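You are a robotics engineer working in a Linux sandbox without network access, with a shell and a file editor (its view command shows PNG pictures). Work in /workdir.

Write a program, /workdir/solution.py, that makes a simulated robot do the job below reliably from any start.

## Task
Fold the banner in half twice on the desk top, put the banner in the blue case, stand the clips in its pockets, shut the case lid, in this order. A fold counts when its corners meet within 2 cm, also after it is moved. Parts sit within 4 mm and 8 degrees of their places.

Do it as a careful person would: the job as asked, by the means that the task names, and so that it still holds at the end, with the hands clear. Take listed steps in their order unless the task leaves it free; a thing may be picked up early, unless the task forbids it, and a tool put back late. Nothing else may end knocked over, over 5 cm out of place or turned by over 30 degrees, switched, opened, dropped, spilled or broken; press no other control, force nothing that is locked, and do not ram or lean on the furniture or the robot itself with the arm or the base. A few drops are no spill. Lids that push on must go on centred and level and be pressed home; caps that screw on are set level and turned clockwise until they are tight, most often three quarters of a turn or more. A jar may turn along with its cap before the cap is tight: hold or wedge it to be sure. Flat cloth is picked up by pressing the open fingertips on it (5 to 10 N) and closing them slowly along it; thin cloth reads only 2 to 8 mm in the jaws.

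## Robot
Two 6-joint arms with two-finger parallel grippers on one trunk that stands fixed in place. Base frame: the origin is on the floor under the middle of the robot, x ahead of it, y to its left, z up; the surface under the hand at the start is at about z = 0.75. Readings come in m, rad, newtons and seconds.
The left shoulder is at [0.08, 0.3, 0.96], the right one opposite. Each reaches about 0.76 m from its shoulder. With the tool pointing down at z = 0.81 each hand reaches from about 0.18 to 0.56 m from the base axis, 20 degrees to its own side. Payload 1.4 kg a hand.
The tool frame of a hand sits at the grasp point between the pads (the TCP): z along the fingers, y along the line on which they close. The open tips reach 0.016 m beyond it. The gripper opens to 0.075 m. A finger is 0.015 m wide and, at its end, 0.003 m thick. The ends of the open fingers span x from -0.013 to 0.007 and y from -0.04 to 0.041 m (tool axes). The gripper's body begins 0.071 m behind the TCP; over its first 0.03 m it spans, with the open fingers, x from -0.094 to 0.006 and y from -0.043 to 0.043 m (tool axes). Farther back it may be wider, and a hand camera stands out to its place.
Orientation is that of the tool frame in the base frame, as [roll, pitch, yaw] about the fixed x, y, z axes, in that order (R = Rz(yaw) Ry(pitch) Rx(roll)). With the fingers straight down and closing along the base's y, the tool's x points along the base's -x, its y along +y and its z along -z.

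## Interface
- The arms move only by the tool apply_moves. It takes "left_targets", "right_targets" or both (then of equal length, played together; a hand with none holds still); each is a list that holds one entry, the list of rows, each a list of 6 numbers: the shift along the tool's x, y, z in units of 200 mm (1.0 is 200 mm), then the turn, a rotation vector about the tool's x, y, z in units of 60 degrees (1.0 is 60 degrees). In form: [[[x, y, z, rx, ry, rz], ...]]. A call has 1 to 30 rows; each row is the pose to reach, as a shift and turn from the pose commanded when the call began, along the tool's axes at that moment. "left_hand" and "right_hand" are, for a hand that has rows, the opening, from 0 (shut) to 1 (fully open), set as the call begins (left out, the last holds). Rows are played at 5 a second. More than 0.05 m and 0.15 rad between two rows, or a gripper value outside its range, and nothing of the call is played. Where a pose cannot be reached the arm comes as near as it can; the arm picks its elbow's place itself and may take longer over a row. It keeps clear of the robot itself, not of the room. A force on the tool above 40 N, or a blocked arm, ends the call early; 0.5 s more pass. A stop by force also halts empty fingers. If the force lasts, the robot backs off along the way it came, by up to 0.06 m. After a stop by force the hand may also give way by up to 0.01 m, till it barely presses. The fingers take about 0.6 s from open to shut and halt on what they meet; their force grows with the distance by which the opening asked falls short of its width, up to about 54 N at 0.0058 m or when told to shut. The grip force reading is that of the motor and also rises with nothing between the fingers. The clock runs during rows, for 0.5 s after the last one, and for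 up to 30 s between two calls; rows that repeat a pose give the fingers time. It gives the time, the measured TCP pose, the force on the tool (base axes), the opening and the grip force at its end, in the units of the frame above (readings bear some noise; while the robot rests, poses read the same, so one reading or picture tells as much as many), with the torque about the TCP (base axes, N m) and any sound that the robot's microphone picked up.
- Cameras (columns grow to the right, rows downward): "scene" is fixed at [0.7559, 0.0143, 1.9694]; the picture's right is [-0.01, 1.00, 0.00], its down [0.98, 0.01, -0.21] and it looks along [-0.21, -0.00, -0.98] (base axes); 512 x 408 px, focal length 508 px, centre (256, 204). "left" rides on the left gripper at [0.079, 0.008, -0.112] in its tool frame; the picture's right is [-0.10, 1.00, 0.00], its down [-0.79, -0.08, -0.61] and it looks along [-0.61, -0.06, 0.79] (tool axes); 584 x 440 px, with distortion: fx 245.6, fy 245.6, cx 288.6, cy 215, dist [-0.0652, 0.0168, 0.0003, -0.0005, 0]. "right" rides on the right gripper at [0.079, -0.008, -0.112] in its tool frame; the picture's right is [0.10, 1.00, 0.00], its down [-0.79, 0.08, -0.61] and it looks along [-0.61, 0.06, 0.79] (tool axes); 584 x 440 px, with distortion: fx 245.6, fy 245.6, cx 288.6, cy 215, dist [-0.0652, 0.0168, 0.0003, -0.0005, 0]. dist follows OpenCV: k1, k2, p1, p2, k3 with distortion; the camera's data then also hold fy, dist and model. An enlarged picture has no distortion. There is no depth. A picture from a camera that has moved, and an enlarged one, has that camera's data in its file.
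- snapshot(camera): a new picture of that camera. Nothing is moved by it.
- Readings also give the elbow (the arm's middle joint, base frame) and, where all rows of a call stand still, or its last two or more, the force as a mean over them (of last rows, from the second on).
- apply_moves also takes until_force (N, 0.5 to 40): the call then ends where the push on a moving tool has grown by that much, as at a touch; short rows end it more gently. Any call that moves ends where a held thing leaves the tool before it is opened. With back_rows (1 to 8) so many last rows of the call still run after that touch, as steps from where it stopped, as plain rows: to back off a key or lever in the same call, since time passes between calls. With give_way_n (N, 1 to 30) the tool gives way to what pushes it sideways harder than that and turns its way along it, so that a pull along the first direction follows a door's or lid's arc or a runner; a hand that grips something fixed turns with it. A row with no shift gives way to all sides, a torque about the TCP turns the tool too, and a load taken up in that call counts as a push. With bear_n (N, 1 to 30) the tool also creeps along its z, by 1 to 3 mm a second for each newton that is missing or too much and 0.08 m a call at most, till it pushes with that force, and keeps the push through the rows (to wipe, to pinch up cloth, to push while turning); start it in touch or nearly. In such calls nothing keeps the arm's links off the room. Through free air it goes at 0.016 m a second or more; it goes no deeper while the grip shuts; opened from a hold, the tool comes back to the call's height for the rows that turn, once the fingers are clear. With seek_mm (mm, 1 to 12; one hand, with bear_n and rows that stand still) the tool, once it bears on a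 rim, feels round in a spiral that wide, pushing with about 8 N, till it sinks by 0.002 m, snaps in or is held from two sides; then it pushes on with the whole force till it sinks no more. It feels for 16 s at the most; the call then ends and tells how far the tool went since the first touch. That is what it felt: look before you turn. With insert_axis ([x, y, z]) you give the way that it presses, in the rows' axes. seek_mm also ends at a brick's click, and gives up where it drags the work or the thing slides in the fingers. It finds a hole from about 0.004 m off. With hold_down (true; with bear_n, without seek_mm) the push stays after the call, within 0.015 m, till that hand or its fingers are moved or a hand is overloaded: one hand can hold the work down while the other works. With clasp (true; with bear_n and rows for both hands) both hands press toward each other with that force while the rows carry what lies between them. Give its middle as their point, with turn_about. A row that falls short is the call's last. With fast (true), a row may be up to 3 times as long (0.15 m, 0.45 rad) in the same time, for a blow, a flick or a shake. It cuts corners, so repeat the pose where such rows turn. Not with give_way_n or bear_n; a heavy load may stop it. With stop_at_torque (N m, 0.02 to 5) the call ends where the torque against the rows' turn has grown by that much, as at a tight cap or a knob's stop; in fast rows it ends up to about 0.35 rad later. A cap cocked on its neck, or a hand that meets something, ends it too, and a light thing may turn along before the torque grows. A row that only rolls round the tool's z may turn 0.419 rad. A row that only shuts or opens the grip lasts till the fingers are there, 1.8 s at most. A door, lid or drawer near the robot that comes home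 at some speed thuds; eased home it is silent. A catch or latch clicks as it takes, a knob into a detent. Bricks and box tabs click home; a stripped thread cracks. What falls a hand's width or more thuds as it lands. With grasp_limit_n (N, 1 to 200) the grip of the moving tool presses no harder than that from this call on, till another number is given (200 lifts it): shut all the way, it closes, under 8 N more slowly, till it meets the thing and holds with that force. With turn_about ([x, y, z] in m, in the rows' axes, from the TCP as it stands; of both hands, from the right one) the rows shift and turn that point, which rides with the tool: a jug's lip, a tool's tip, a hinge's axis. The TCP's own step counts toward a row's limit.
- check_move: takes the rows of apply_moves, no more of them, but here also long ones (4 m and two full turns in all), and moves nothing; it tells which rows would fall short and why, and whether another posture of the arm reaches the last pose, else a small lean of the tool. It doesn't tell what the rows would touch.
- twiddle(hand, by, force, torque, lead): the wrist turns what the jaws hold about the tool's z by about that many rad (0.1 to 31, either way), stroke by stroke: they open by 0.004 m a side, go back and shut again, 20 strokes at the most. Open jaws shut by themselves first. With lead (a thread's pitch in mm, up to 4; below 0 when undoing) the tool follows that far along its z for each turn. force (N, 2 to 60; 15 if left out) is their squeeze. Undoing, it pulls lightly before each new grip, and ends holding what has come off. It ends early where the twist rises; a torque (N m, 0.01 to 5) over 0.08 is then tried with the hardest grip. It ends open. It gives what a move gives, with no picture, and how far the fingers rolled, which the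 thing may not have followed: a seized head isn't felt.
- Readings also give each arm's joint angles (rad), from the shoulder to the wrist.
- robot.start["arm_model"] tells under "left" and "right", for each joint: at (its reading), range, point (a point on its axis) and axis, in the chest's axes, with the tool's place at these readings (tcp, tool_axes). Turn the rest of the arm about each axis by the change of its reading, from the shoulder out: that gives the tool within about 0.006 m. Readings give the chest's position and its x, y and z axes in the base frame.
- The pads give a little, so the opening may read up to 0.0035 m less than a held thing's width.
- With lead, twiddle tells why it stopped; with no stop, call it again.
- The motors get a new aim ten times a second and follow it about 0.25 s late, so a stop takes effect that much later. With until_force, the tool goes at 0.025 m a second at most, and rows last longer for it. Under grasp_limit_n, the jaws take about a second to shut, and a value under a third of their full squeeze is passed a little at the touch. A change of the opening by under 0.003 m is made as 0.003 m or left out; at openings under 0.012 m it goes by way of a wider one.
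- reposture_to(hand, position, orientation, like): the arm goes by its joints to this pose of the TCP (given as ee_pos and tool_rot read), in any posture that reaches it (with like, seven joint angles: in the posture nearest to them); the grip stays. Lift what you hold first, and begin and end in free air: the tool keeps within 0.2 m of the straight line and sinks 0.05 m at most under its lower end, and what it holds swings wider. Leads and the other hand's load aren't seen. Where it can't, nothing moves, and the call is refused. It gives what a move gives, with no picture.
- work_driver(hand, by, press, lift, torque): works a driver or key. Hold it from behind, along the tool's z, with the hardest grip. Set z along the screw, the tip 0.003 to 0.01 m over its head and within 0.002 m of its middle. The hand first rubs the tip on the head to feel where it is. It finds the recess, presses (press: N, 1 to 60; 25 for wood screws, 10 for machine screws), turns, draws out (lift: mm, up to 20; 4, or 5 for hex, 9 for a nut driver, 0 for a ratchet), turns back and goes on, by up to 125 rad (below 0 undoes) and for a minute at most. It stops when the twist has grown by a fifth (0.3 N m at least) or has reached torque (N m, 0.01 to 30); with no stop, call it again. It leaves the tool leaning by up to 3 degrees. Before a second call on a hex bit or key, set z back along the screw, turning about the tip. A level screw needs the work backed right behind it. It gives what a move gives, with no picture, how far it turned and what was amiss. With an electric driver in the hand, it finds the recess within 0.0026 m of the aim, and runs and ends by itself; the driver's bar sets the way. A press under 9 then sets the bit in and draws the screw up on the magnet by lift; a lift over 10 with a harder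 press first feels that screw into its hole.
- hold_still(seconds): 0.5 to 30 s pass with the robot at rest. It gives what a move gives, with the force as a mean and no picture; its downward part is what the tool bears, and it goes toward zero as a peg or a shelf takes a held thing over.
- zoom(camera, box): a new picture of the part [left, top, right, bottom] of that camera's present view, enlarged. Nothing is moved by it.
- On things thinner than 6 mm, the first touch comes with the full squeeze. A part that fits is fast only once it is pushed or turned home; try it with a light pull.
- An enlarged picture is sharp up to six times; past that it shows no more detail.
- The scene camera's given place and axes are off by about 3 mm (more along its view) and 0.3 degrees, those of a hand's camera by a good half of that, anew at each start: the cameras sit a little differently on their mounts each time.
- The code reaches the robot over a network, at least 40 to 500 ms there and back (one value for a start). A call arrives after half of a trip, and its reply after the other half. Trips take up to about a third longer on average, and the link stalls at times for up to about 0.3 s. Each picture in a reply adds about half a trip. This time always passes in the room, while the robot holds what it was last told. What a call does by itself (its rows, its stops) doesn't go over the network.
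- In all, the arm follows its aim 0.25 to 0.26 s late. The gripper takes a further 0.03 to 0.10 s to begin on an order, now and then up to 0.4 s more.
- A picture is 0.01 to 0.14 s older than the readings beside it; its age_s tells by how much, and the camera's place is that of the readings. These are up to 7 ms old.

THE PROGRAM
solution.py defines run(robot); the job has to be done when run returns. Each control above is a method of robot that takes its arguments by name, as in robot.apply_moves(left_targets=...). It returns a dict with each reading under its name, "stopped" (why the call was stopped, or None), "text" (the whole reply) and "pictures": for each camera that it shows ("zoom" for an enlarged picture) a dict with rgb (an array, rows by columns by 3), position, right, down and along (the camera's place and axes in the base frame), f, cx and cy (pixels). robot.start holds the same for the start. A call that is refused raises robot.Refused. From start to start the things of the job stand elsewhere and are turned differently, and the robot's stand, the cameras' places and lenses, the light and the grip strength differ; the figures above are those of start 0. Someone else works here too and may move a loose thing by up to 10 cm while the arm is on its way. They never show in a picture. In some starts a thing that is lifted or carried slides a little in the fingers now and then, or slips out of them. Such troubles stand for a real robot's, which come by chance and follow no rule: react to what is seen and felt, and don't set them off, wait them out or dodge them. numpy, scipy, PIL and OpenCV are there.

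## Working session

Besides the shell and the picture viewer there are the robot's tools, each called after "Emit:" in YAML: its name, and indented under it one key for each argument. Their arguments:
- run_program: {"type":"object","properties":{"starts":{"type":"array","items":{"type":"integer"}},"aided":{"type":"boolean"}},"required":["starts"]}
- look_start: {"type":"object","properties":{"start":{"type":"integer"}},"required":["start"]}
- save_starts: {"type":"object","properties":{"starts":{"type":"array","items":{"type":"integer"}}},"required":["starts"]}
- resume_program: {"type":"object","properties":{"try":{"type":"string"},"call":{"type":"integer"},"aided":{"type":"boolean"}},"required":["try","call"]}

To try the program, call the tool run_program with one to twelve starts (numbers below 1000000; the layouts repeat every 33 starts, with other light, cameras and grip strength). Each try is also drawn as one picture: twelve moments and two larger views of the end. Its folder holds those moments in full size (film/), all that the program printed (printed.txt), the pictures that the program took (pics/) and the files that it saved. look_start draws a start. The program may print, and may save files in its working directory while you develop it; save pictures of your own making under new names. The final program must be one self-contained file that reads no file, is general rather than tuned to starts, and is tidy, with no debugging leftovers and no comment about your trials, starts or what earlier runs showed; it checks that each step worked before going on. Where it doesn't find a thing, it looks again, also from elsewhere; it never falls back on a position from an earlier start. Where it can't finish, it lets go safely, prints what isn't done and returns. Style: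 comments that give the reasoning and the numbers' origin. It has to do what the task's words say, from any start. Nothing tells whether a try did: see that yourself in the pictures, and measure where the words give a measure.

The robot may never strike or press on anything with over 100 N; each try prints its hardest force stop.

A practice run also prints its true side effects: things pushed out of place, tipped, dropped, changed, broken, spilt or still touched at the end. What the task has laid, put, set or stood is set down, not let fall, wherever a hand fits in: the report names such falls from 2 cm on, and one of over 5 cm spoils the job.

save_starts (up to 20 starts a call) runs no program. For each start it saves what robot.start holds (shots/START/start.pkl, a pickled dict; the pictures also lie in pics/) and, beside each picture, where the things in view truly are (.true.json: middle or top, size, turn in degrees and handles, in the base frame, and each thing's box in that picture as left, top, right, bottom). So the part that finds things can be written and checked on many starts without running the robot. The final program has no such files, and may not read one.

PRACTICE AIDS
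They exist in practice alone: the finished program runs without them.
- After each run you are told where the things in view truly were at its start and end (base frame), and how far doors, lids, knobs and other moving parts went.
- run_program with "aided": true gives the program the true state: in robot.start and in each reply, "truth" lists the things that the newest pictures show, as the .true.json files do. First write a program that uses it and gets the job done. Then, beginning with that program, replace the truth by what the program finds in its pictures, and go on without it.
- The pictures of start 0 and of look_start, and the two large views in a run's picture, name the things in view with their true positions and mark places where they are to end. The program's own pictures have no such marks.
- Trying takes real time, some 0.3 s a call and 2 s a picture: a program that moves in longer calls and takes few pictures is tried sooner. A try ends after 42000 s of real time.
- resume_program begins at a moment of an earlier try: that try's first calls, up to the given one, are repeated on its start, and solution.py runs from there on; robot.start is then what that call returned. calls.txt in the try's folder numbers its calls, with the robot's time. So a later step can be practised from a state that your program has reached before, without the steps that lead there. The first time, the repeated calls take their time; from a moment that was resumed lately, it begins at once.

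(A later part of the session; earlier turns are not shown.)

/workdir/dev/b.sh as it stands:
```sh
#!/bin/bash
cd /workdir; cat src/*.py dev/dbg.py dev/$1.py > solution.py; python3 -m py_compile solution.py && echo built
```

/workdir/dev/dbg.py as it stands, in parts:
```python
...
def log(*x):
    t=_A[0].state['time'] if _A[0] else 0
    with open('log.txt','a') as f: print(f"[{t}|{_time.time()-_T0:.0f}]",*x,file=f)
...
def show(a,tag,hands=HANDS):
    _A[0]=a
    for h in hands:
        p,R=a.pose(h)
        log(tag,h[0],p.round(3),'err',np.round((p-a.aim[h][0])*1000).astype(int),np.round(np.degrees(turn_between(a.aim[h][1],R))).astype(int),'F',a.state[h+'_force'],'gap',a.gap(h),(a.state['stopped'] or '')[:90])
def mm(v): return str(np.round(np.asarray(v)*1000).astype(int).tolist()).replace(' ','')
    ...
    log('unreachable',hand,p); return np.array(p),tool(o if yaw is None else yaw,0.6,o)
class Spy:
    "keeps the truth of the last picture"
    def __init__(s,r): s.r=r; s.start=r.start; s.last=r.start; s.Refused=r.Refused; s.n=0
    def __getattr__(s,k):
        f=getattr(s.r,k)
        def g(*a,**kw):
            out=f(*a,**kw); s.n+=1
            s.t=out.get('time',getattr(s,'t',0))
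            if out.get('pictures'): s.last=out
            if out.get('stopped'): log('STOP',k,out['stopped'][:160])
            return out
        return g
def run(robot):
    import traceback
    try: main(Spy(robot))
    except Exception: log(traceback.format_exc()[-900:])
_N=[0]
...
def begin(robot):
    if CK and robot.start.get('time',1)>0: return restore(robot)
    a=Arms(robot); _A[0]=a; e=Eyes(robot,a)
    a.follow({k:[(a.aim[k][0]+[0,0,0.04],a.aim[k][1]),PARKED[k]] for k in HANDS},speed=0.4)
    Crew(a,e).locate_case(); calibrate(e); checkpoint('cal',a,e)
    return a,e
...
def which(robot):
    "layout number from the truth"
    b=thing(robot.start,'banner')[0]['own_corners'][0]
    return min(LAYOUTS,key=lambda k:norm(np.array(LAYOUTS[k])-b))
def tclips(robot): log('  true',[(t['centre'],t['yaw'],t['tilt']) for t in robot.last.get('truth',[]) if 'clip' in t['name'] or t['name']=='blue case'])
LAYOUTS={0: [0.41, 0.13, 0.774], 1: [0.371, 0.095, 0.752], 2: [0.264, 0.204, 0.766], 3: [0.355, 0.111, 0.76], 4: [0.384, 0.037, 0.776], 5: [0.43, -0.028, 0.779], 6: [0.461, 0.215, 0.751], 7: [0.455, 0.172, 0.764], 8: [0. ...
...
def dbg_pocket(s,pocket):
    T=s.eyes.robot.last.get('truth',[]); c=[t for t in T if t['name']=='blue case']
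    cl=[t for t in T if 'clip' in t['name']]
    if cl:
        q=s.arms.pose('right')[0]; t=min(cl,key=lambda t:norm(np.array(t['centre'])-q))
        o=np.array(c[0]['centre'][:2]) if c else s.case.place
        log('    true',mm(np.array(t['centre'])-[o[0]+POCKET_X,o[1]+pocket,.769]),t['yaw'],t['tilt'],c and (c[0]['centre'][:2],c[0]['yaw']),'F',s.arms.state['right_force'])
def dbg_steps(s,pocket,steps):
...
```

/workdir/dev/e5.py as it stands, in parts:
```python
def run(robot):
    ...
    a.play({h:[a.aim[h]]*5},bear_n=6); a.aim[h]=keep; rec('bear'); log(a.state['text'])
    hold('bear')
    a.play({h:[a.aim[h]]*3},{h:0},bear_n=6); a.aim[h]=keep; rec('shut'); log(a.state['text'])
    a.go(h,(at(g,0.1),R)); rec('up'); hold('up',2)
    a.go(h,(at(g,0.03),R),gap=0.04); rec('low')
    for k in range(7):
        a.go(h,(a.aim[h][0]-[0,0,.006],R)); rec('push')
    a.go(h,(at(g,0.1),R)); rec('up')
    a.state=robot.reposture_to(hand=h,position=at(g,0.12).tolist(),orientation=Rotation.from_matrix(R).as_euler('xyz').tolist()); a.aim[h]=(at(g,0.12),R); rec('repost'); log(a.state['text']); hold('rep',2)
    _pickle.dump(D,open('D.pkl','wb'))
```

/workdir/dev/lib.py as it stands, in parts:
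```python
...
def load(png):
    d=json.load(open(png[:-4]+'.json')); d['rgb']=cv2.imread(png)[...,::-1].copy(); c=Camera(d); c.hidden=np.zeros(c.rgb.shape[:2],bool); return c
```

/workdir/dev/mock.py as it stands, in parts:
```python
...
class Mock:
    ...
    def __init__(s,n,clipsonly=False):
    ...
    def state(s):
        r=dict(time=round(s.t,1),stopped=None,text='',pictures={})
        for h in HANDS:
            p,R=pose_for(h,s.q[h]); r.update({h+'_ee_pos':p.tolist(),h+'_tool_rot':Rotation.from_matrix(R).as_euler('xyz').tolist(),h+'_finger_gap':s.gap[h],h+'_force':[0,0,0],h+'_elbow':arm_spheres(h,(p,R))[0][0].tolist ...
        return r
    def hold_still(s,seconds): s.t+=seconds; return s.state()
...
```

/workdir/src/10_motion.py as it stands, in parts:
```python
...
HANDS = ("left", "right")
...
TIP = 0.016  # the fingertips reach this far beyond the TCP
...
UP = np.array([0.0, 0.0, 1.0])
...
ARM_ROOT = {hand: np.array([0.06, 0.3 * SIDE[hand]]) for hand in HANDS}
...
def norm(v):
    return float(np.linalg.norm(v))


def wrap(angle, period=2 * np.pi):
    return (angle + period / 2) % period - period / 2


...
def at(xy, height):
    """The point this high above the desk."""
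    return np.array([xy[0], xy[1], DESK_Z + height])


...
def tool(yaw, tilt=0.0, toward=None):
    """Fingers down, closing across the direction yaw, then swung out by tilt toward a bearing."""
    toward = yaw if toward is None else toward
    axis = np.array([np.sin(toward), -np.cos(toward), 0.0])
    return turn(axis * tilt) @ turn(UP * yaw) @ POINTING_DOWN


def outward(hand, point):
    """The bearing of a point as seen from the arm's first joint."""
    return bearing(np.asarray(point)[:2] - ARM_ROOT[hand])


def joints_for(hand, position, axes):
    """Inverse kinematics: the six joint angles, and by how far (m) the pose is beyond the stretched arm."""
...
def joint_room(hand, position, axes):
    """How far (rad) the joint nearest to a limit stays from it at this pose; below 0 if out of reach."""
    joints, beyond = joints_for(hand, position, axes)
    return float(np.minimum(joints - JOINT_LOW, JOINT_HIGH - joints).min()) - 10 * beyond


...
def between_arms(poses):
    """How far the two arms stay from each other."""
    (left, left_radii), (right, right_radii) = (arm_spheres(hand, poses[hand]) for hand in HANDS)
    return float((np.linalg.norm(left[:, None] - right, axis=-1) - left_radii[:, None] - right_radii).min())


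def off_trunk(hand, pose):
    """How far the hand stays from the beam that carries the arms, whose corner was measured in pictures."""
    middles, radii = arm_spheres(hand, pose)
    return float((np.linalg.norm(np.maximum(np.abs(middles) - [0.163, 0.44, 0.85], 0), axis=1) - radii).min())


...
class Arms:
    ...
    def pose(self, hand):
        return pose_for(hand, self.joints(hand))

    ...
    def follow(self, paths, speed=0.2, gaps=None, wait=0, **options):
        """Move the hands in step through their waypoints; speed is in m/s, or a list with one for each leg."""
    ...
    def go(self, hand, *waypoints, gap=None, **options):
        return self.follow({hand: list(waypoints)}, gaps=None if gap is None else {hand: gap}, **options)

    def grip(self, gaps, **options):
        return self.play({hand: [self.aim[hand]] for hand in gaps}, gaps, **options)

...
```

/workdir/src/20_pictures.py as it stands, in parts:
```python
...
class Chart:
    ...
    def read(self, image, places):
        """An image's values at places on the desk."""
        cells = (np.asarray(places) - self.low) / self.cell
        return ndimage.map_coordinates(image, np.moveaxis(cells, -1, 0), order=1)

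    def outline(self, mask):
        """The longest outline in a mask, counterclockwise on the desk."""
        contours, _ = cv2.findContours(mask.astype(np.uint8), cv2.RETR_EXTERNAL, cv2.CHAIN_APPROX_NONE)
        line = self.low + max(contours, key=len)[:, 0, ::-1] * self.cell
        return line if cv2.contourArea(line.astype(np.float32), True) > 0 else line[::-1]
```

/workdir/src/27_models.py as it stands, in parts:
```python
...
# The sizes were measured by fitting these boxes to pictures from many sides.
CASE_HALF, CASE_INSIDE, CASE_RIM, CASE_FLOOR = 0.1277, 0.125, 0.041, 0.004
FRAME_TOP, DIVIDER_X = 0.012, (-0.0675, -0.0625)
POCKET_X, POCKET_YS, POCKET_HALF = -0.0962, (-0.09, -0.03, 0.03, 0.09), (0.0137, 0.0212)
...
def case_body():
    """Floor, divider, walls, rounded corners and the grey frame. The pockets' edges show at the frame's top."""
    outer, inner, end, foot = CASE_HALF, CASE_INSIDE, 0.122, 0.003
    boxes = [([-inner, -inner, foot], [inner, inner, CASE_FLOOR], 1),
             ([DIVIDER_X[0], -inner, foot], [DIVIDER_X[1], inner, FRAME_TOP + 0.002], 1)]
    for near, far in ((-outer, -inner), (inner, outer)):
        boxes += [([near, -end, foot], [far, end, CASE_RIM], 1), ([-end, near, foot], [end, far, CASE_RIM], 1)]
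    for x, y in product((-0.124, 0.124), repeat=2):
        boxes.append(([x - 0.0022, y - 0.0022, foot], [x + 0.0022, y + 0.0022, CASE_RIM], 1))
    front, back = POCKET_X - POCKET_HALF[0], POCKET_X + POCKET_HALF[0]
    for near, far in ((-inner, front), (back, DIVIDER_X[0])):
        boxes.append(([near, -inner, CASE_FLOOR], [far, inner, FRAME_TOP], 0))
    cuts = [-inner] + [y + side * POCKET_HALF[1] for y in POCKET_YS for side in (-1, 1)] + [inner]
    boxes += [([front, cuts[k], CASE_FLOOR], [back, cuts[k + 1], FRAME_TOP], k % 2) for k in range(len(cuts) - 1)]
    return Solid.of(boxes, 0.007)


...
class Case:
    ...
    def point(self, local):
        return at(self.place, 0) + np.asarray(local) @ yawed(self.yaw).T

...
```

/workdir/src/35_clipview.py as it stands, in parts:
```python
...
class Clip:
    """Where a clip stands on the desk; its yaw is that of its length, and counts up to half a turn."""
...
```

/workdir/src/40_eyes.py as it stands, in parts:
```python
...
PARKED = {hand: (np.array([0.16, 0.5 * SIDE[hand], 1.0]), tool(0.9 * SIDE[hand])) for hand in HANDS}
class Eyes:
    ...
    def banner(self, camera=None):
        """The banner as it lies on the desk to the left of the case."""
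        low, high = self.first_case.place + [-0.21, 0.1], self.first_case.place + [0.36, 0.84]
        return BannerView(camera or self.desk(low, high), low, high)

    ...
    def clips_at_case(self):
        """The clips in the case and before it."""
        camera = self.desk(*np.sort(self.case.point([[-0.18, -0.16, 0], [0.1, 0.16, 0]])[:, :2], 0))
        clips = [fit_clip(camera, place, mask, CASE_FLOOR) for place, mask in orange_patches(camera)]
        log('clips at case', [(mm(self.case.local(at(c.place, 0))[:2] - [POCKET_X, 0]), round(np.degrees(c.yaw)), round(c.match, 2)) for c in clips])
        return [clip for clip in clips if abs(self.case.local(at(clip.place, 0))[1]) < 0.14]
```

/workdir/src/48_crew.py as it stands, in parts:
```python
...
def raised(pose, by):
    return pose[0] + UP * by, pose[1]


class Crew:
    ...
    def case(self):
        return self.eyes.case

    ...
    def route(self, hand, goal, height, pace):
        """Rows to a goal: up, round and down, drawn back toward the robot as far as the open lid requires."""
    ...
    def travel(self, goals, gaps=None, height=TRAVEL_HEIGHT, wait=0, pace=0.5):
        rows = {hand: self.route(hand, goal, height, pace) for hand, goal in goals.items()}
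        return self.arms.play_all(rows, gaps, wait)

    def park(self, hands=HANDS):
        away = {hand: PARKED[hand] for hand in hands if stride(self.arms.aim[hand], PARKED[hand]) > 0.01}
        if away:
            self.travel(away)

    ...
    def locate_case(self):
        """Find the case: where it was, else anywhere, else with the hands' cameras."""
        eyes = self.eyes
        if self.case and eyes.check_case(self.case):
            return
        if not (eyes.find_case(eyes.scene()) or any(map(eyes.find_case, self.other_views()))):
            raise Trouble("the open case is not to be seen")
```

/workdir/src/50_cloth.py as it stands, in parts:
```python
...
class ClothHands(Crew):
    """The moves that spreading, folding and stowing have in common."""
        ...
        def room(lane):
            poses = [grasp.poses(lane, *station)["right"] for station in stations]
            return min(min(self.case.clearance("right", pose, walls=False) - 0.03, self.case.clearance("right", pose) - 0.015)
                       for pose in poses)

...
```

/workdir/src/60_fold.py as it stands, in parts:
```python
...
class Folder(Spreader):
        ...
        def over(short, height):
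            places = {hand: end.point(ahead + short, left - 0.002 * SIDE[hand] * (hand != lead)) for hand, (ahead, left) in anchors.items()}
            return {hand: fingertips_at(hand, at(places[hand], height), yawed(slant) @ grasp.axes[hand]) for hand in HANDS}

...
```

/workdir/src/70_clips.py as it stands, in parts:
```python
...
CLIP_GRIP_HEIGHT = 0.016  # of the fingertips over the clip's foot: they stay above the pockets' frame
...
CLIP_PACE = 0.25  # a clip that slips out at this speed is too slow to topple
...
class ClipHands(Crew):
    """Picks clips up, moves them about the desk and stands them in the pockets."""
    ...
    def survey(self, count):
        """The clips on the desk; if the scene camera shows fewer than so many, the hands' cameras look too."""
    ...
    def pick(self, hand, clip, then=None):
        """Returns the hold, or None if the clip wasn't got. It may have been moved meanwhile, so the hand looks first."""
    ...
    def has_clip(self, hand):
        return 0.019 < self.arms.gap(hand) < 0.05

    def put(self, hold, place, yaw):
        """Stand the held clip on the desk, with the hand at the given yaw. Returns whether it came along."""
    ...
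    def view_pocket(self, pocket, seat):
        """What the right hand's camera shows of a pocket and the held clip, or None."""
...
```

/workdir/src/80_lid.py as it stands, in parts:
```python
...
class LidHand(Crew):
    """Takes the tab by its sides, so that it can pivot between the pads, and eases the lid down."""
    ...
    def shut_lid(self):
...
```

```bash
cd /workdir && for s in 1 5 22 2 24 6 13 0; do echo "== $s"; grep -E "pinch|STOP|TIGHT|Refused" runs/020_start$s/log.txt | sed -E 's/\|[0-9]+\]/]/; s/ang [0-9]+ //; s/askew [0-9]+ //' | cut -c1-170 | awk '{ if ($0 ~ /STOP|TIGHT|Refused/) print; else { match($0,/press [-0-9]+,[-0-9]+,[-0-9]+/); split(substr($0,RSTART+6,RLENGTH-6),a,","); if (a[3]>14 || a[3]<-12) print } }' | head -5; done; grep -n "text" dev/mock.py | head
```

```text
== 1
[159.0] STOP apply_moves stopped in row 1 (right hand): the held thing left the tool; the commanded pose is now the measured one
[193.1] pinch r [360,262] yaw 75 tilt 0.6  press 3,3,45 shut 24,-14,19 up 28,-2,94 gap 0.0
[201.2] pinch r [360,262] yaw 75 tilt 0.6  press -1,-2,45 shut 23,-13,25 up 38,-8,91 gap 0.0
[236.9] pinch r [452,-153] yaw 36 tilt 0.0  press -2,-1,27 shut 15,-2,24 up 22,-3,72 gap 0.0
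[244.9] pinch r [452,-153] yaw 36 tilt 0.0  press 0,-3,28 shut 25,-1,24 up 28,-2,71 gap 0.001
== 5
[196.8] pinch l [630,191] yaw 3 tilt 0.4  press -2,3,34 shut 18,0,27 up 21,-4,66 gap 0.0
[196.8] pinch r [430,155] yaw 35 tilt 0.7  press 24,-2,106 shut 51,-4,97 up 78,-13,130 gap 0.0
[208.7] pinch l [630,191] yaw 3 tilt 0.4  press 3,4,37 shut 17,14,32 up 24,21,109 gap 0.0
[208.7] pinch r [430,155] yaw 35 tilt 0.7  press 12,1,107 shut 41,3,108 up 98,-5,149 gap 0.0007
[302.6] pinch l [635,191] yaw -5 tilt 0.4  press -2,2,49 shut 15,10,58 up 13,18,112 gap 0.0
== 22
[177.1] pinch l [499,322] yaw -85 tilt 0.0  press 16,-15,110 shut 15,-12,121 up 32,101,161 gap 0.0
[187.1] pinch l [499,322] yaw -85 tilt 0.0  press 17,-15,91 shut 15,-12,106 up 32,86,149 gap 0.0003
[200.6] pinch l [499,322] yaw -84 tilt 0.0  press 21,-13,102 shut 21,-11,114 up 27,107,158 gap 0.0
[211.7] pinch l [499,322] yaw -84 tilt 0.0  press 23,-12,84 shut 18,-10,100 up 28,92,145 gap 0.0
== 2
[240.1] STOP apply_moves stopped in row 1 (right hand): the force on the tool passed its limit at 52 N (the readings are from after the stop); the commanded pose is now t
[241.2] TIGHT ROUTE right 0.004 -0.014
Refused: row 1 steps farther than a row can; nothing moved
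== 24
[99.3] STOP apply_moves stopped in row 1 (left hand): the held thing left the tool; the commanded pose is now the measured one
[120.0] STOP apply_moves stopped in row 1 (right hand): the held thing left the tool; the commanded pose is now the measured one
[189.6] pinch r [261,57] yaw 137 tilt 0.0  press 10,-0,15 shut 31,-1,16 up 23,-2,56 gap 0.0022
Refused: row 1 steps farther than a row can; nothing moved
== 6
[135.6] pinch r [342,288] yaw 69 tilt 0.7  press -4,4,16 shut 19,21,16 up 19,4,19 gap 0.0018
[178.6] STOP apply_moves stopped in row 1 (right hand): the force on the tool passed its limit at 40 N (the readings are from after the stop); the commanded pose is now t
[262.4] STOP apply_moves stopped in row 2 (right hand): the held thing left the tool; the commanded pose is now the measured one
== 13
[103.4] STOP apply_moves stopped in row 1 (left hand): the force on the tool passed its limit at 40 N (the readings are from after the stop); the commanded pose is now th
[162.7] STOP apply_moves stopped in row 1 (left hand): the force on the tool passed its limit at 43 N (the readings are from after the stop); the commanded pose is now th
== 0
[120.5] STOP apply_moves stopped in row 2 (right hand): the held thing left the tool; the commanded pose is now the measured one
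[213.2] STOP apply_moves stopped in row 3 (right hand): the force on the tool passed its limit at 44 N (the readings are from after the stop); the commanded pose is now t
[215.0] STOP apply_moves stopped in row 1 (right hand): the force on the tool passed its limit at 55 N (the readings are from after the stop); the commanded pose is now t
[216.3] STOP apply_moves stopped in row 1 (right hand): the force on the tool passed its limit at 56 N (the readings are from after the stop); the commanded pose is now t
[224.7] STOP apply_moves stopped in row 1 (right hand): the force on the tool passed its limit at 40 N (the readings are from after the stop); the commanded pose is now t
34:        r=dict(time=round(s.t,1),stopped=None,text='',pictures={})
96:        return dict(time=round(s.t,1),pictures={k:pic},stopped=None,text='',truth=[dict(name='banner',own_corners=[at(p,0).round(3).tolist() for p in (P[[0,0,3,3]] if s.stage==4 else P[[0]*4] if s.stage>=5 else P[:4])],lies_open=0,top_z=0)]+[dict(name='clip',centre=c[0].round(4).tolist(),yaw=round(np.degrees(bearing(c[1][:,0]))),tilt=0) for c in s.clips])
```

```bash
cd /workdir && for s in 1 5 22; do echo "== $s"; grep -E "pinch|ROUND" runs/020_start$s/log.txt | sed -E 's/\|[0-9]+\]/]/' | cut -c1-130 | awk -F'[][]' '$2>150 && $2<200' ; done; cat src/45_calibration.py; cat dev/mock.py | head -100 | cut -c1-260
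```

```text
== 1
[163.1] pinch r [349,-100] ang 84 yaw -18 tilt 0.0 askew 0  press -3,5,0 shut 22,-2,1 up 27,-4,27 gap 0.0018
[182.7] ROUND edge 0.5
[193.1] pinch l [554,374] ang 38 yaw 19 tilt 0.0 askew 80  press -1,2,2 shut 2,10,2 up 5,4,28 gap 0.0016
[193.1] pinch r [360,262] ang 93 yaw 75 tilt 0.6 askew 0  press 3,3,45 shut 24,-14,19 up 28,-2,94 gap 0.0
== 5
[163.7] pinch r [442,-41] ang 128 yaw 19 tilt 0.0 askew 0  press -1,-2,-1 shut 13,-3,-0 up 19,3,16 gap 0.0102
[185.8] ROUND edge 0.4
[196.8] pinch l [630,191] ang 74 yaw 3 tilt 0.4 askew 0  press -2,3,34 shut 18,0,27 up 21,-4,66 gap 0.0
[196.8] pinch r [430,155] ang 130 yaw 35 tilt 0.7 askew 0  press 24,-2,106 shut 51,-4,97 up 78,-13,130 gap 0.0
== 22
[155.4] pinch l [476,140] ang 119 yaw -79 tilt 0.2 askew 0  press -1,1,-1 shut 30,-4,-2 up 23,-3,27 gap 0.0017
[155.4] pinch r [597,9] ang 110 yaw 22 tilt 0.6 askew 10  press 1,-3,7 shut 14,-18,8 up 19,0,19 gap 0.0026
[167.5] ROUND diagonal 0.3
[177.1] pinch l [499,322] ang 37 yaw -85 tilt 0.0 askew 90  press 16,-15,110 shut 15,-12,121 up 32,101,161 gap 0.0
[187.1] pinch l [499,322] ang 37 yaw -85 tilt 0.0 askew 90  press 17,-15,91 shut 15,-12,106 up 32,86,149 gap 0.0003
[189.8] ROUND diagonal None
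# ---------------------------------------------------------------------------------------------
# Calibration: the hands lie several degrees from where they read, almost wholly through zero errors
# of the joints. A few looks at the case from each hand tell these, and the cameras' own errors.
# ---------------------------------------------------------------------------------------------

# Places of the TCP in the case's frame and the spots looked at: near ones first, all well above banner and clips.
VIEWPOINTS = {
    "right": [([-0.11, 0.0, 0.16], [-0.03, 0.0, 0.0]), ([-0.03, -0.12, 0.14], [-0.02, 0.0, 0.0]),
              ([-0.08, 0.27, 0.16], [-0.02, 0.0, 0.0])],
    "left": [([-0.12, 0.22, 0.17], [-0.02, 0.0, 0.0]), ([0.03, 0.3, 0.17], [0.0, 0.0, 0.0]),
             ([-0.12, 0.46, 0.2], [0.0, 0.0, 0.0])],
}


def looking_pose(hand, point, target):
    """A pose at the point whose camera has the target in the half of its picture that the fingers leave free."""
    way = target - point - UP * 0.11
    yaw = bearing(way)
    out = outward(hand, point)
    yaw = out + np.clip(wrap(yaw - out), -1.6, 1.6)
    tilt = max(0.0, np.arctan2(norm(way[:2]) + 0.08, -way[2]) - 0.35)
    return within_reach(hand, (point, tool(yaw, min(tilt, 0.8))))


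class Calibration:
    """A linear least-squares estimate of the case's place, the scene camera's error and each arm's errors."""

    def __init__(self, eyes):
        self.eyes, self.case = eyes, eyes.case
        mount = [0.0017] * 3 + [0.003] * 3
        spread = np.concatenate([[0.03, 0.03, 0.05], [0.003] * 3 + [0.005] * 3, [0.035] * 6, mount, [0.035] * 6, mount])
        self.normal, self.pull = np.diag(spread**-2.0), np.zeros(len(spread))
        self.slots = {"scene": slice(3, 9), "left": slice(9, 21), "right": slice(21, 33)}
        self.errors = np.zeros(len(spread))

    def add(self, name, effect, pivot, change, covariance):
        """Take in that a camera, as now corrected, still needed this change to fit the case."""
        rows = np.zeros((6, len(self.errors)))
        rows[:, self.slots[name]] = effect
        rows[:2, :2] = -np.eye(2)
        rows[:, 2] = -np.array([*across(pivot[:2] - self.case.place), 0, 0, 0, 1])
        weighted = rows.T @ np.linalg.inv(covariance)
        self.normal += weighted @ rows
        self.pull += weighted @ (change + rows @ self.errors)
        self.errors = np.linalg.solve(self.normal, self.pull)
        eyes = self.eyes
        eyes.case = Case(*self.case.place + self.errors[:2], self.case.yaw + self.errors[2])
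        eyes.scene_error = self.errors[self.slots["scene"]]
        for hand in HANDS:
            zero_error, eyes.mount_error[hand] = self.errors[self.slots[hand]].reshape(2, 6)
            eyes.arms.set_zero_error(hand, zero_error)

    def add_scene(self):
        eyes = self.eyes
        camera = eyes.scene(eyes.case.point(box_corners([-0.15, -0.15, 0], [0.2, 0.15, 0.1])))
        change, covariance, found = eyes.register(camera, camera.position, [0.02] * 6, (6, 3))
        log('cal scene', (change[:3]*1000).round(1), np.degrees(change[3:]).round(2), round(found, 2))
        if found > 0.4:
            self.add("scene", np.eye(6), camera.position, change, covariance)

    def add_view(self, hand, first):
        """Returns whether the case was made out."""
        eyes, arms = self.eyes, self.eyes.arms
        camera, (point, axes) = eyes.from_hand(hand), arms.pose(hand)
        # Before the first view is in, the picture may be thirty pixels off: several guesses are followed up.
        guesses = [np.zeros(6)]
        if first:
            guesses += [np.append(np.zeros(3), 0.06 * sign * axis) for axis in camera.axes.T for sign in (1, -1)]
        for guess in guesses:
            change, covariance, found = eyes.register(camera.moved(guess, point), point, [0.015] * 3 + [0.08] * 3,
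                                                      (24, 14, 8, 4, 3) if first else (10, 6, 4, 3))
            log('cal', hand, (change[:3]*1000).round(1), np.degrees(change[3:]+guess[3:]).round(2), round(found, 2))
            if found > 0.6:
                effect = jacobian(hand, arms.joints(hand))
                # Backlash, largest in the first joint, makes each posture a little different.
                play = effect @ np.diag(np.array([0.006, 0.003, 0.003, 0.003, 0.003, 0.003])**2) @ effect.T
                self.add(hand, np.hstack([effect, np.kron(np.eye(2), axes)]), point, change + guess, covariance + play)
                return True
        return False


def calibrate(eyes):
    arms = eyes.arms
    calibration = Calibration(eyes)
    calibration.add_scene()
    for hand in ("right", "left"):
        seen = 0
        for place, target in VIEWPOINTS[hand]:
            arms.go(hand, looking_pose(hand, eyes.case.point(place), eyes.case.point(target)), gap=0.0, speed=0.4, wait=1)
            seen += calibration.add_view(hand, seen == 0)
        arms.go(hand, PARKED[hand], speed=0.4)
"""kinematic mock: python3 dev/mock.py START  (runs solution.py)"""
import sys,os,pickle,json,time
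os.environ["OMP_NUM_THREADS"]=os.environ["OPENBLAS_NUM_THREADS"]="1"
os.makedirs('/tmp/mock',exist_ok=True)
exec(open('/workdir/solution.py').read())
np.set_printoptions(precision=3,suppress=True,linewidth=200)
class Mock:
    class Refused(Exception): pass
    def __init__(s,n,clipsonly=False):
        s.start=pickle.load(open(f'/workdir/shots/{n}/start.pkl','rb'))
        T=json.load(open(f'/workdir/shots/{n}/pics/000_scene.true.json'))['things']; s.start['truth']=T
        l=[x for x in T if x['name']=='case lid'][0]; s.case=Case(l['pivot'][0]-.131,l['pivot'][1],0)
        s.clips=[[np.array([*x['centre'][:2],.75]),yawed(np.radians(x['yaw']))] for x in T if 'clip' in x['name']]
        s.cmd={h:(np.array(s.start[h+'_ee_pos']),Rotation.from_euler('xyz',s.start[h+'_tool_rot']).as_matrix()) for h in HANDS}
        s.q={h:joints_for(h,*s.cmd[h])[0] for h in HANDS}; s.gap={h:.075 for h in HANDS}; s.held={}; s.t=0
        s.cam={}
        for h in HANDS:
            p=s.start['pictures'][h]; o,R=s.cmd[h]; s.cam[h]=(R.T@(np.array(p['position'])-o),[R.T@np.array(p[k]) for k in('right','down','along')])
        s.o=s.case.place+[-.175,0]; s.stage=0; s.minclear=1
        s.polys=[[(.12,.47),(.18,.48),(.25,.53),(.33,.5),(.33,.38),(.2,.4),(.17,.45)],[(.12,.24),(.17,.3),(.15,.5),(.07,.5),(.06,.32)],
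                 [(.26,.2),(.26,.68),(.03,.53),(.08,.44),(.03,.36)],[(.04,.19),(.3,.22),(.3,.56),(.04,.59)],[(.04,.19),(.34,.19),(.34,.59),(.04,.59)],[(.04,.19),(.19,.19),(.19,.59),(.04,.59)],[(.04,.19),(.19,.19),(.19,.39),(.04,.39)],[(.13,-.1),(.28,-.1),(.28,
    def lp(s,P): return np.array([s.lane.point(*p) for p in P])
    def stripes(s):
        return {3:[[(.026,-.15),(.034,-.15),(.034,.15),(.026,.15)]],4:[[(.026,-.15),(.034,-.15),(.034,.15),(.026,.15)]],5:[[(0,.074),(.15,.074),(.15,.066),(0,.066)]]}.get(s.stage,[])
    def poly(s):
        if s.stage==0: return np.array(s.polys[0])+s.o
        if s.stage==1: p=pose_for('left',s.q['left'])[0][:2]; return p+[(0,-.42),(.06,-.3),(.04,-.12),(-.04,-.12),(-.06,-.3)]
        if s.stage==2: return s.lp([(.24,-.25),(.24,.25),(0,.07),(.05,0),(0,-.07)])
        if s.stage==3: return s.lp([(0,-.15),(.3,-.15),(.3,.15),(0,.15)])
        if s.stage==4: return s.lp([(0,-.15),(.2,-.15),(.2,.15),(0,.15)])
        if s.stage==5: return s.lp([(0,-.1),(.15,-.1),(.15,.1),(0,.1)])
        return np.array([(.131,-.1),(.281,-.1),(.281,.1),(.131,.1)])+s.o
    def state(s):
        r=dict(time=round(s.t,1),stopped=None,text='',pictures={})
        for h in HANDS:
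            p,R=pose_for(h,s.q[h]); r.update({h+'_ee_pos':p.tolist(),h+'_tool_rot':Rotation.from_matrix(R).as_euler('xyz').tolist(),h+'_finger_gap':s.gap[h],h+'_force':[0,0,0],h+'_elbow':arm_spheres(h,(p,R))[0][0].tolist()})
        return r
    def hold_still(s,seconds): s.t+=seconds; return s.state()
    def apply_moves(s,**k):
        n=0
        for h in HANDS:
            p,R=pose_for(h,s.q[h])
            if h+'_hand' in k and k[h+'_hand']*.075>0.001 and h not in s.held: s.gap[h]=k[h+'_hand']*.075
            if h+'_hand' in k:
                assert h+'_targets' in k
                g=k[h+'_hand']*.075
                if g==0 and s.gap[h]>0.001 and h not in s.held:
                    near=[c for c in s.clips if norm(c[0]+[0,0,.025]-p)<.03]
                    if near: c=near[0]; s.held[h]=(c,R.T@(c[0]-p),R.T@c[1]); s.gap[h]=.024
                    elif p[2]<.79: s.held[h]='cloth'; s.gap[h]=.002; s.stage+= s.stage in(0,5)
                    elif norm(p-s.case.on_lid(.27))<.02: s.held[h]='lid'; s.gap[h]=.06
                    else: s.gap[h]=0
                elif g>0:
                    s.held.pop(h,None)
                    s.gap[h]=g
            if h+'_targets' in k:
                rows=np.array(k[h+'_targets'][0]); assert 1<=len(rows)<=30 and n in(0,len(rows)); n=len(rows); o,A=s.cmd[h]; last=(o,A)
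                for r in rows:
                    pose=(o+A@r[:3]*.2,A@turn(r[3:]*np.pi/3))
                    if stride(last,pose)>(.15 if k.get('fast') else .05): raise s.Refused('row too long')
                    last=pose; q=joints_for(h,*pose)[0]; s.q[h]=np.clip(s.q[h],q-JOINT_DRAG/.8,q+JOINT_DRAG/.8); now=pose_for(h,s.q[h])
                    if s.held.get(h)=='lid': v=s.case.local(now[0])-HINGE; s.case.lid=np.arctan2(v[2],-v[0]); s.case.lid*=s.case.lid>.15
                    c=s.case.clearance(h,now,False)
                    if c<0.01 and s.held.get(h)!='lid' and s.case.lid>1: log('MOCK near lid',h,round(c,3),now[0].round(3))
                    low=arm_spheres(h,now); z=(low[0][:,2]-low[1])[[5,6,7,8,9,14,15]].min()
                    if z<.757: log('MOCK low',h,round(z,3))
                    bb=np.linalg.norm(np.maximum(np.abs(low[0]-[0,0,.45])-[.163,.44,.4],0),axis=1)-low[1]
                    if bb.min()<0.005: log('MOCK beam',h,round(bb.min(),3),bb.argmin())
                s.cmd[h]=last
                if isinstance(s.held.get(h),tuple): c,dp,dR=s.held[h]; p,R=pose_for(h,s.q[h]); c[0],c[1]=p+R@dp,R@dR; c[0][2]=max(c[0][2],.754 if norm(p[:2]-s.case.place)<.16 else .75)
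        a,b=(arm_spheres(h,pose_for(h,s.q[h])) for h in HANDS); d=(np.linalg.norm(a[0][:,None]-b[0],axis=-1)-a[1][:,None]-b[1]).min()
        if d<0.01: log('MOCK arms near',round(d,3))
        s.t+=.2*n+.7; return s.state()
    def render(s,pic,shape):
        pic=dict(pic,rgb=np.zeros(shape+(3,),np.uint8)); c=Camera(pic)
        px=np.stack(np.meshgrid(np.arange(shape[1]),np.arange(shape[0])),-1).reshape(-1,2); rays=c.rays(px)
        rgb=np.tile([150.,135,110],(len(px),1)); depth=np.full(len(px),np.inf)
        cs=s.case.solid()
        if s.stage>=6: k=np.flatnonzero((cs.paints==1)&(abs(cs.halves[:,1]-POCKET_HALF[1])<1e-4)); cs.middles[k,2]-=.0075
        parts=[(cs,[(150,150,160),(50,95,190)])]+[(CLIP.placed(*k),[0,(210,110,45)]) for k in s.clips]
        parts.append((Solid.of([([-.28,-.025,-.002],[-.258,.025,.002],1)],.01).placed(s.case.point(HINGE),turn([0,s.case.lid,0])),[0,(210,110,45)]))
        for so,col in parts:
            P=c.pixels(so.edges()[0]); m=((px>P.min(0)-9)&(px<P.max(0)+9)).all(1); i=np.flatnonzero(m)
            if len(i)==0: continue
            pa,d=so.trace(c.position,rays[i]); hit=d<depth[i]
            for v in (0,1): rgb[i[hit&(pa==v)]]=col[v]
            depth[i[hit]]=d[hit]
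        m=np.zeros(shape,np.uint8); P=s.poly(); P=np.vstack([np.linspace(a,b,9) for a,b in zip(P,np.roll(P,-1,0))]); cv2.fillPoly(m,[(c.pixels([at(p,.003) for p in P])*8).round().astype(np.int32)],1,shift=3)
        rgb[(m.ravel()>0)&((depth==np.inf)|(s.stage>=6))]=(85,50,140)
        for P in s.stripes():
            m=np.zeros(shape,np.uint8); P=s.lp(P); P=np.vstack([np.linspace(a,b,9) for a,b in zip(P,np.roll(P,-1,0))]); cv2.fillPoly(m,[(c.pixels([at(p,.003) for p in P])*8).round().astype(np.int32)],1,shift=3)
            rgb[(m.ravel()>0)&(depth==np.inf)]=(170,160,190)
        pic['rgb']=cv2.GaussianBlur(rgb.reshape(shape+(3,)),(0,0),.7).astype(np.uint8); return pic
    def reply(s,k,pic):
        s.t+=.2; P=s.poly()
        return dict(time=round(s.t,1),pictures={k:pic},stopped=None,text='',truth=[dict(name='banner',own_corners=[at(p,0).round(3).tolist() for p in (P[[0,0,3,3]] if s.stage==4 else P[[0]*4] if s.stage>=5 else P[:4])],lies_open=0,top_z=0)]+[dict(name='clip',c
    def snapshot(s,camera):
        pic=dict(s.start['pictures'][camera])
        if camera!='scene':
            p,R=pose_for(camera,s.q[camera]); o,ax=s.cam[camera]; pic.update(position=p+R@o,right=R@ax[0],down=R@ax[1],along=R@ax[2])
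```

```bash
cd /workdir && python3 - <<'E'
import re
p='src/27_models.py'; s=open(p).read()
s=s.replace("0.1277, 0.125, 0.041, 0.004","0.1277, 0.125, 0.044, 0.004").replace("FRAME_TOP, DIVIDER_X = 0.012,","FRAME_TOP, DIVIDER_X = 0.015,").replace("CASE_HALF, CASE_INSIDE, 0.122, 0.003","CASE_HALF, CASE_INSIDE, 0.122, 0.004")
s=s.replace("[([-inner, -inner, foot], [inner, inner, CASE_FLOOR], 1),","[([-inner, -inner, 0.003], [inner, inner, CASE_FLOOR], 1),")
open(p,'w').write(s)
p='dev/dbg.py'; s=open(p).read()
s=s.replace("""            if out.get('stopped'): log('STOP',k,out['stopped'][:160])
""","""            if out.get('stopped'): log('STOP',k,out['stopped'][:110])
            if k not in('snapshot','zoom'):
                ex=[l for l in out.get('text','').splitlines() if l.strip() and not _re.match(r'(time|left_|right_|chest|stopped)',l) and 'stopped in row' not in l]
                if ex and ' '.join(ex)!=getattr(s,'ex',''): s.ex=' '.join(ex); log('TEXT',s.n,s.ex[:330])
            if s.t>CAP[0]: raise TimeUp()
""").replace("class Spy:","import re as _re\nCAP=[400]\nclass TimeUp(BaseException): pass\nclass Spy:").replace("    except Exception: log(traceback","    except TimeUp: log('TIME UP')\n    except Exception: log(traceback")
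s=s.replace("def __init__(s,r): s.r=r; s.start=r.start; s.last=r.start; s.Refused=r.Refused; s.n=0","def __init__(s,r): s.r=r; s.start=r.start; s.last=r.start; s.Refused=r.Refused; s.n=0; s.t=0; s.ex=''")
open(p,'w').write(s)
E
python3 - <<'E'
import pickle
s=pickle.load(open('/workdir/shots/0/start.pkl','rb')); print(s['text'][:1500])
E
cat > dev/e15.py <<'E'
VARS=[dict(lean=(.14,.14),entry=(3.5,3.5),press=3,over=6),
      dict(lean=(.14,.14),entry=(3.5,3.5),press=6,over=10),
      dict(lean=(.2,.16),entry=(5,5),press=3,over=7),
      dict(lean=(.1,.08),entry=(3,3),press=4,over=7)]
def truth_off(s,pocket):
    T=s.eyes.robot.last.get('truth',[]); c=[t for t in T if t['name']=='blue case']; cl=[t for t in T if 'clip' in t['name']]
    q=s.arms.pose('right')[0]; t=min(cl,key=lambda t:norm(np.array(t['centre'])-q))
    o=np.array(c[0]['centre'][:2]) if c else s.case.place
    return np.array(t['centre'])-[o[0]+POCKET_X,o[1]+pocket,.769],t['tilt'],o
def trial(s,seat,pocket,yaw,v):
    arms=s.arms; P=VARS[v]
    above=s.case.point([POCKET_X,pocket,seat[2]+0.034]),tool(s.case.yaw+yaw)
    arms.go('right',raised(above,.008),above,speed=.1,wait=1)
    view=s.view_pocket(pocket,seat)
    if view is None: log('no view'); return seat,False
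    way=np.array([1.0,-np.sign(pocket)]); lean=np.array(P['lean'])*way; entry=-np.array(P['entry'])*way/1000
    c=.0125*P['lean'][0]+.02*P['lean'][1]; d1=(.02625-P['entry'][0]/1000)*P['lean'][0]; d2=(.04125-P['entry'][1]/1000)*P['lean'][1]
    top=.011+c; press=P['press']/1000; over=P['over']/1000*way
    arms.go('right',view.pose(yaw,entry,top+.012,lean),view.pose(yaw,entry,top+.005,lean),speed=.04,wait=1)
    view=s.view_pocket(pocket,view.seat)
    if view is None: log('no view'); return seat,False
    t0=truth_off(s,pocket)
    lag=arms.aim['right'][0]-arms.pose('right')[0]
    steps=[(entry,top-min(d1,d2)-press,lean),([over[0],entry[1]],top-max(d1,d2)-press,lean),(over*[.7,1],top-max(d1,d2)-press-.002,lean),(.0012*way,c-press,lean),(0*way,-press,0*lean)]
    tr=[]
    for shift,h,l in steps:
        p,R=view.pose(yaw,shift,h,l)
        arms.go('right',(p+lag,R),speed=.025)
        q,R=arms.pose('right'); f=(q+R@view.seat[:3]-view.floor)@view.axes
        tr.append(mm(f*[*way,1])+'F%.0f'%arms.state['right_force'][2])
    v2=s.view_pocket(pocket,view.seat); t1=truth_off(s,pocket)
    ok=t1[0][2]<.003
    log('TRIAL v',v,'p',pocket,'OK' if ok else 'FAIL','lag',mm(lag),'seen',mm(view.off*[*way,1]),' '.join(tr),'end seen',v2 and mm(v2.off),'true',mm(t1[0]),t1[1],'case',mm(t1[2]-t0[2]),'seat',v2 and np.degrees(v2.seat[3:]).round().tolist())
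    return (v2 or view).seat,ok
def motion(robot,a,e,n):
    s=ClothHands(a,e)
    D={16:[((551,163),-13,.1),((319,-3),87,0)],1:[((554,374),19,0),((360,262),75,.6)],5:[((630,191),3,.4),((430,155),35,.7)],22:[((476,140),-79,.2),((597,9),22,.6)]}[n]
    goals={h:(at(np.array(p)/1000,.1),tool(np.radians(y),t)) for h,(p,y,t) in zip(HANDS,D)}
    rows={h:s.route(h,g,.12,.5) for h,g in goals.items()}
    m=max(map(len,rows.values())); log('gaps',[round(1000*between_arms({h:r[min(i,len(r)-1)] for h,r in rows.items()})) for i in range(m)],'trunk',[round(1000*min(off_trunk(h,p) for p in r)) for h,r in rows.items()],'room',[round(min(joint_room(h,*p) for p in r),2) for h,r in rows.items()])
    s.travel(goals,{h:.04 for h in HANDS},.12,wait=1); show(a,'at')
    log('FULL',a.state['text'][:1200])
    s.park(); show(a,'parked')
    t=a.state['time']
    for h in HANDS:
        p,R=a.sent[h]
        try: a.state=robot.reposture_to(hand=h,position=p.tolist(),orientation=Rotation.from_matrix(R).as_euler('xyz').tolist())
        except robot.Refused as x: log('refused',x)
    show(a,'reposture')
    a.follow({h:[raised(PARKED[h],-.03),PARKED[h]] for h in HANDS}); show(a,'after')
def main(robot):
    CAP[0]=260
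    n=which(robot); a,e=begin(robot); s=ClipHands(a,e)
    if n in(1,5,16,22): motion(robot,a,e,n)
    s.outline=e.banner().line[::5]
    side=1 if outward("right",s.case.point([POCKET_X,0,0]))>s.case.yaw else -1
    for _ in range(3):
        s.others=s.survey(4)
        hold=s.pick('left',min(s.others,key=lambda c:norm(c.place-ARM_ROOT['left'])))
        s.outline=s.outline[:0] if False else s.outline
        if hold: break
    # hand over before the case
    best=None
    for x,y in product(np.arange(.04,.3,.02),np.arange(.17,.6,.02)):
        place=np.array([s.edge+x,s.case.place[1]+y]); out=outward('left',place)
        yaw=out+np.clip(wrap(outward("right",place)+hold.twist-out,np.pi),hold.tilt-1.3,1.3-hold.tilt); pose=hold.pose(place,yaw)
        if joint_room('left',*pose)>.1 and s.room('left',pose,hold.opening)>.008 and np.linalg.norm(s.outline-place,axis=1).min()>.04 and cv2.pointPolygonTest(s.outline.astype(np.float32),tuple(place),False)<0:
            d=norm(place-ARM_ROOT['right'])
            if best is None or abs(d-.4)<best[0]: best=(abs(d-.4),place,yaw)
    s.put(hold,best[1],best[2]); s.park()
    hold=s.pick('right',Clip(*best[1],best[2]-hold.twist))
    if hold is None: log('no clip'); s.park(); LidHand(a,e).shut_lid(); return
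    if n%2: a.grip({'right':0.},grasp_limit_n=50)
    seat=np.array([-0.003,0,TIP+CLIP_GRIP_HEIGHT+hold.high,0,0,0]); yaw=side*np.pi/2
    s.travel({'right':(s.case.point([POCKET_X,POCKET_YS[0],seat[2]+.06]),tool(s.case.yaw+yaw))},height=.095,pace=CLIP_PACE)
    k=n
    while a.state['time']<190 and s.has_clip('right'):
        k+=1; pocket=POCKET_YS[(k//4+k)%4]
        seat,ok=trial(s,seat,pocket,yaw,k%4)
        if ok and a.state['time']>170:
            a.grip({'right':.031}); a.go('right',raised(a.aim['right'],.06),speed=.08); break
        a.go('right',raised(a.aim['right'],.04),speed=.08)
    if s.has_clip('right'): s.put(hold,best[1],outward('right',best[1]))
    s.park(); s.locate_case(); e.clips_at_case(); tclips(robot)
    LidHand(a,e).shut_lid(); log('DONE')
E
dev/b.sh e15 && (timeout 500 python3 dev/mock.py 16 2>&1 | tail -5; tail -22 /tmp/mock/*16*/log.txt 2>/dev/null | cut -c1-250; ls /tmp/mock)
```

```text
time: 0.0
left_ee_pos: [0.3974, 0.3009, 0.8828]
left_tool_rot: [3.14, 0.002, 3.133]
left_force: [0.2, 0.2, -0.5]
left_ft_torque: [0.0, -0.03, 0.01]
left_finger_gap: 0.075
left_grasp_force: 0.1
left_joint angles: [0.0, 0.469, 0.0, 1.634, 1.037, 1.573, -0.009]
left_elbow: [0.199, 0.3, 1.196]
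right_ee_pos: [0.3968, -0.3039, 0.8831]
right_tool_rot: [-3.133, 0.002, -3.136]
right_force: [-0.3, 0.8, -0.6]
right_ft_torque: [-0.04, 0.03, -0.04]
right_finger_gap: 0.075
right_grasp_force: 0.0
right_joint angles: [-0.005, 0.468, 0.0, 1.635, 1.038, 1.58, -0.01]
right_elbow: [0.199, -0.301, 1.1961]
chest position: [-0.0001, -0.0001, 0.9601]
chest axes: [[1.0, 0.0, 0.0], [0.0, 1.0, 0.0], [0.0, 0.0, 1.0]]
built
  File "<string>", line 2271, in motion
  File "<string>", line 2121, in __getattr__
AttributeError: 'Mock' object has no attribute 'reposture_to'


[2.1|1] case [435,-515] [ -0. 105.] 1.0
[2.1|1] cal scene [ 0.3 -0.1 -0.2] [ 0.    0.01 -0.  ] 0.99
[4.6|2] cal right [-0.2  0.1 -0.1] [ 0.02 -0.01 -0.01] 1.0
[6.7|2] cal right [-0.1  0.1 -0.1] [-0.02  0.01 -0.  ] 0.97
[10.0|3] cal right [0.4 0.2 0.1] [-0.03  0.   -0.06] 1.0
[15.4|3] cal left [-0.  -0.2 -0.1] [-0.03 -0.03  0.01] 1.0
[17.3|3] cal left [ 0.  -0.   0.2] [ 0.02  0.03 -0.02] 0.99
[19.2|4] cal left [-1.1  0.5 -0.7] [-0.11 -0.06  0.09] 0.96
[22.3|4] checkpoint cal 18
[22.3|4] gaps [562, 584, 588, 573, 536, 410, 245, 167, 96, 38, 40, 40] trunk [147, 104] room [np.float64(-0.16), 0.19]
[25.6|4] at l [0.528 0.17  0.832] err [-23   7 -18] [1 4 0] F [0, 0, 0] gap 0.04 
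[25.6|4] at r [ 0.32  -0.003  0.852] err [1 0 2] [0 0 0] F [0, 0, 0] gap 0.04 
[25.6|4] FULL 
[28.7|4] parked l [0.161 0.501 1.   ] err [1 1 0] [0 0 0] F [0, 0, 0] gap 0.04 
[28.7|4] parked r [ 0.161 -0.501  1.   ] err [ 1 -1  0] [0 0 0] F [0, 0, 0] gap 0.04 
[28.7|4] Traceback (most recent call last):
  File "<string>", line 2135, in run
  File "<string>", line 2278, in main
  File "<string>", line 2271, in motion
  File "<string>", line 2121, in __getattr__
AttributeError: 'Mock' object has no attribute 'reposture_to'

0
10
13
14
15
16
17
2
20
22
24
4
```

```bash
cd /workdir && sed -i 's|at(np.array(p)/1000,.1)|at(np.array(p)/1000,.058)|' dev/e15.py && python3 - <<'E'
p='/workdir/dev/mock.py'; s=open(p).read()
s=s.replace("    def hold_still(","    def reposture_to(s,hand,position,orientation):\n        s.cmd[hand]=(np.array(position),Rotation.from_euler('xyz',orientation).as_matrix()); s.q[hand]=joints_for(hand,*s.cmd[hand])[0]; s.t+=1; return s.state()\n    def hold_still(")
open(p,'w').write(s)
E
dev/b.sh e15 && (timeout 550 python3 dev/mock.py 16 2>&1 | grep -vE "cal |seat|case from|  true" | tail -32 | cut -c1-260)
```

```text
built
[37.9|4] pick l [294,238] yaw 21 tilt 0.0 twist 0.0 off [0,0,2]
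[38.8|4] gap 0.024
[45.2|4] put l [300,15] off [0,-1,-3] [0, 0, 0]
[54.2|4] sight r [1,-2] 56 foot 0 0.99
[57.0|4] pick r [301,13] yaw 56 tilt 0 twist 3.1 off [0,0,2]
[57.9|4] gap 0.024
[192.1|18] put r [300,15] off [1,1,-3] [0, 0, 0]
[197.0|19] case [435,-515] [  0. 105.] 1.0
[197.0|19] clips at case []
[199.7|19] MOCK near lid right -0.002 [ 0.62  -0.515  1.069]
[199.7|19] MOCK near lid right -0.012 [ 0.631 -0.515  1.061]
[199.7|19] MOCK near lid right -0.012 [ 0.631 -0.515  1.061]
[201.8|20] lid at tab shift [0,0,0] err [0,0,2] gap 0.075 [0, 0, 0] []
[211.3|20] lid down shift [0,0,0] err [-1,1,1] gap 0.06 [0, 0, 0] []
[215.6|20] case [435,-515] [ 0. -0.] 1.0
[220.2|20] lid press 0 [1,-1,2] [0, 0, 0] 0
[221.3|20] lid press 8 [1,-1,-6] [0, 0, 0] 0
[222.4|20] lid press 16 [1,-1,-14] [0, 0, 0] 0
[223.5|20] lid press 24 [1,-1,-22] [0, 0, 0] 0
[224.6|20] lid press 32 [1,-1,-30] [0, 0, 0] 0
[225.7|20] lid press 40 [1,-1,-38] [0, 0, 0] 0
[226.8|20] lid press 48 [1,-1,-46] [0, 0, 0] 0
[227.9|20] lid press 56 [1,-1,-54] [0, 0, 0] 0
[229.0|20] lid press 64 [1,-1,-62] [0, 0, 0] 0
[230.1|20] lid press 72 [1,-1,-70] [0, 0, 0] 0
[231.2|20] lid press 80 [1,-1,-78] [0, 0, 0] 0
[232.3|20] lid press 88 [1,-1,-86] [0, 0, 0] 0
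[232.3|20] MOCK low right 0.755
[233.4|20] lid press 96 [1,-1,-94] [0, 0, 0] 0
[237.6|21] case [435,-515] [ 0. -0.] 1.0
[237.6|21] DONE
```

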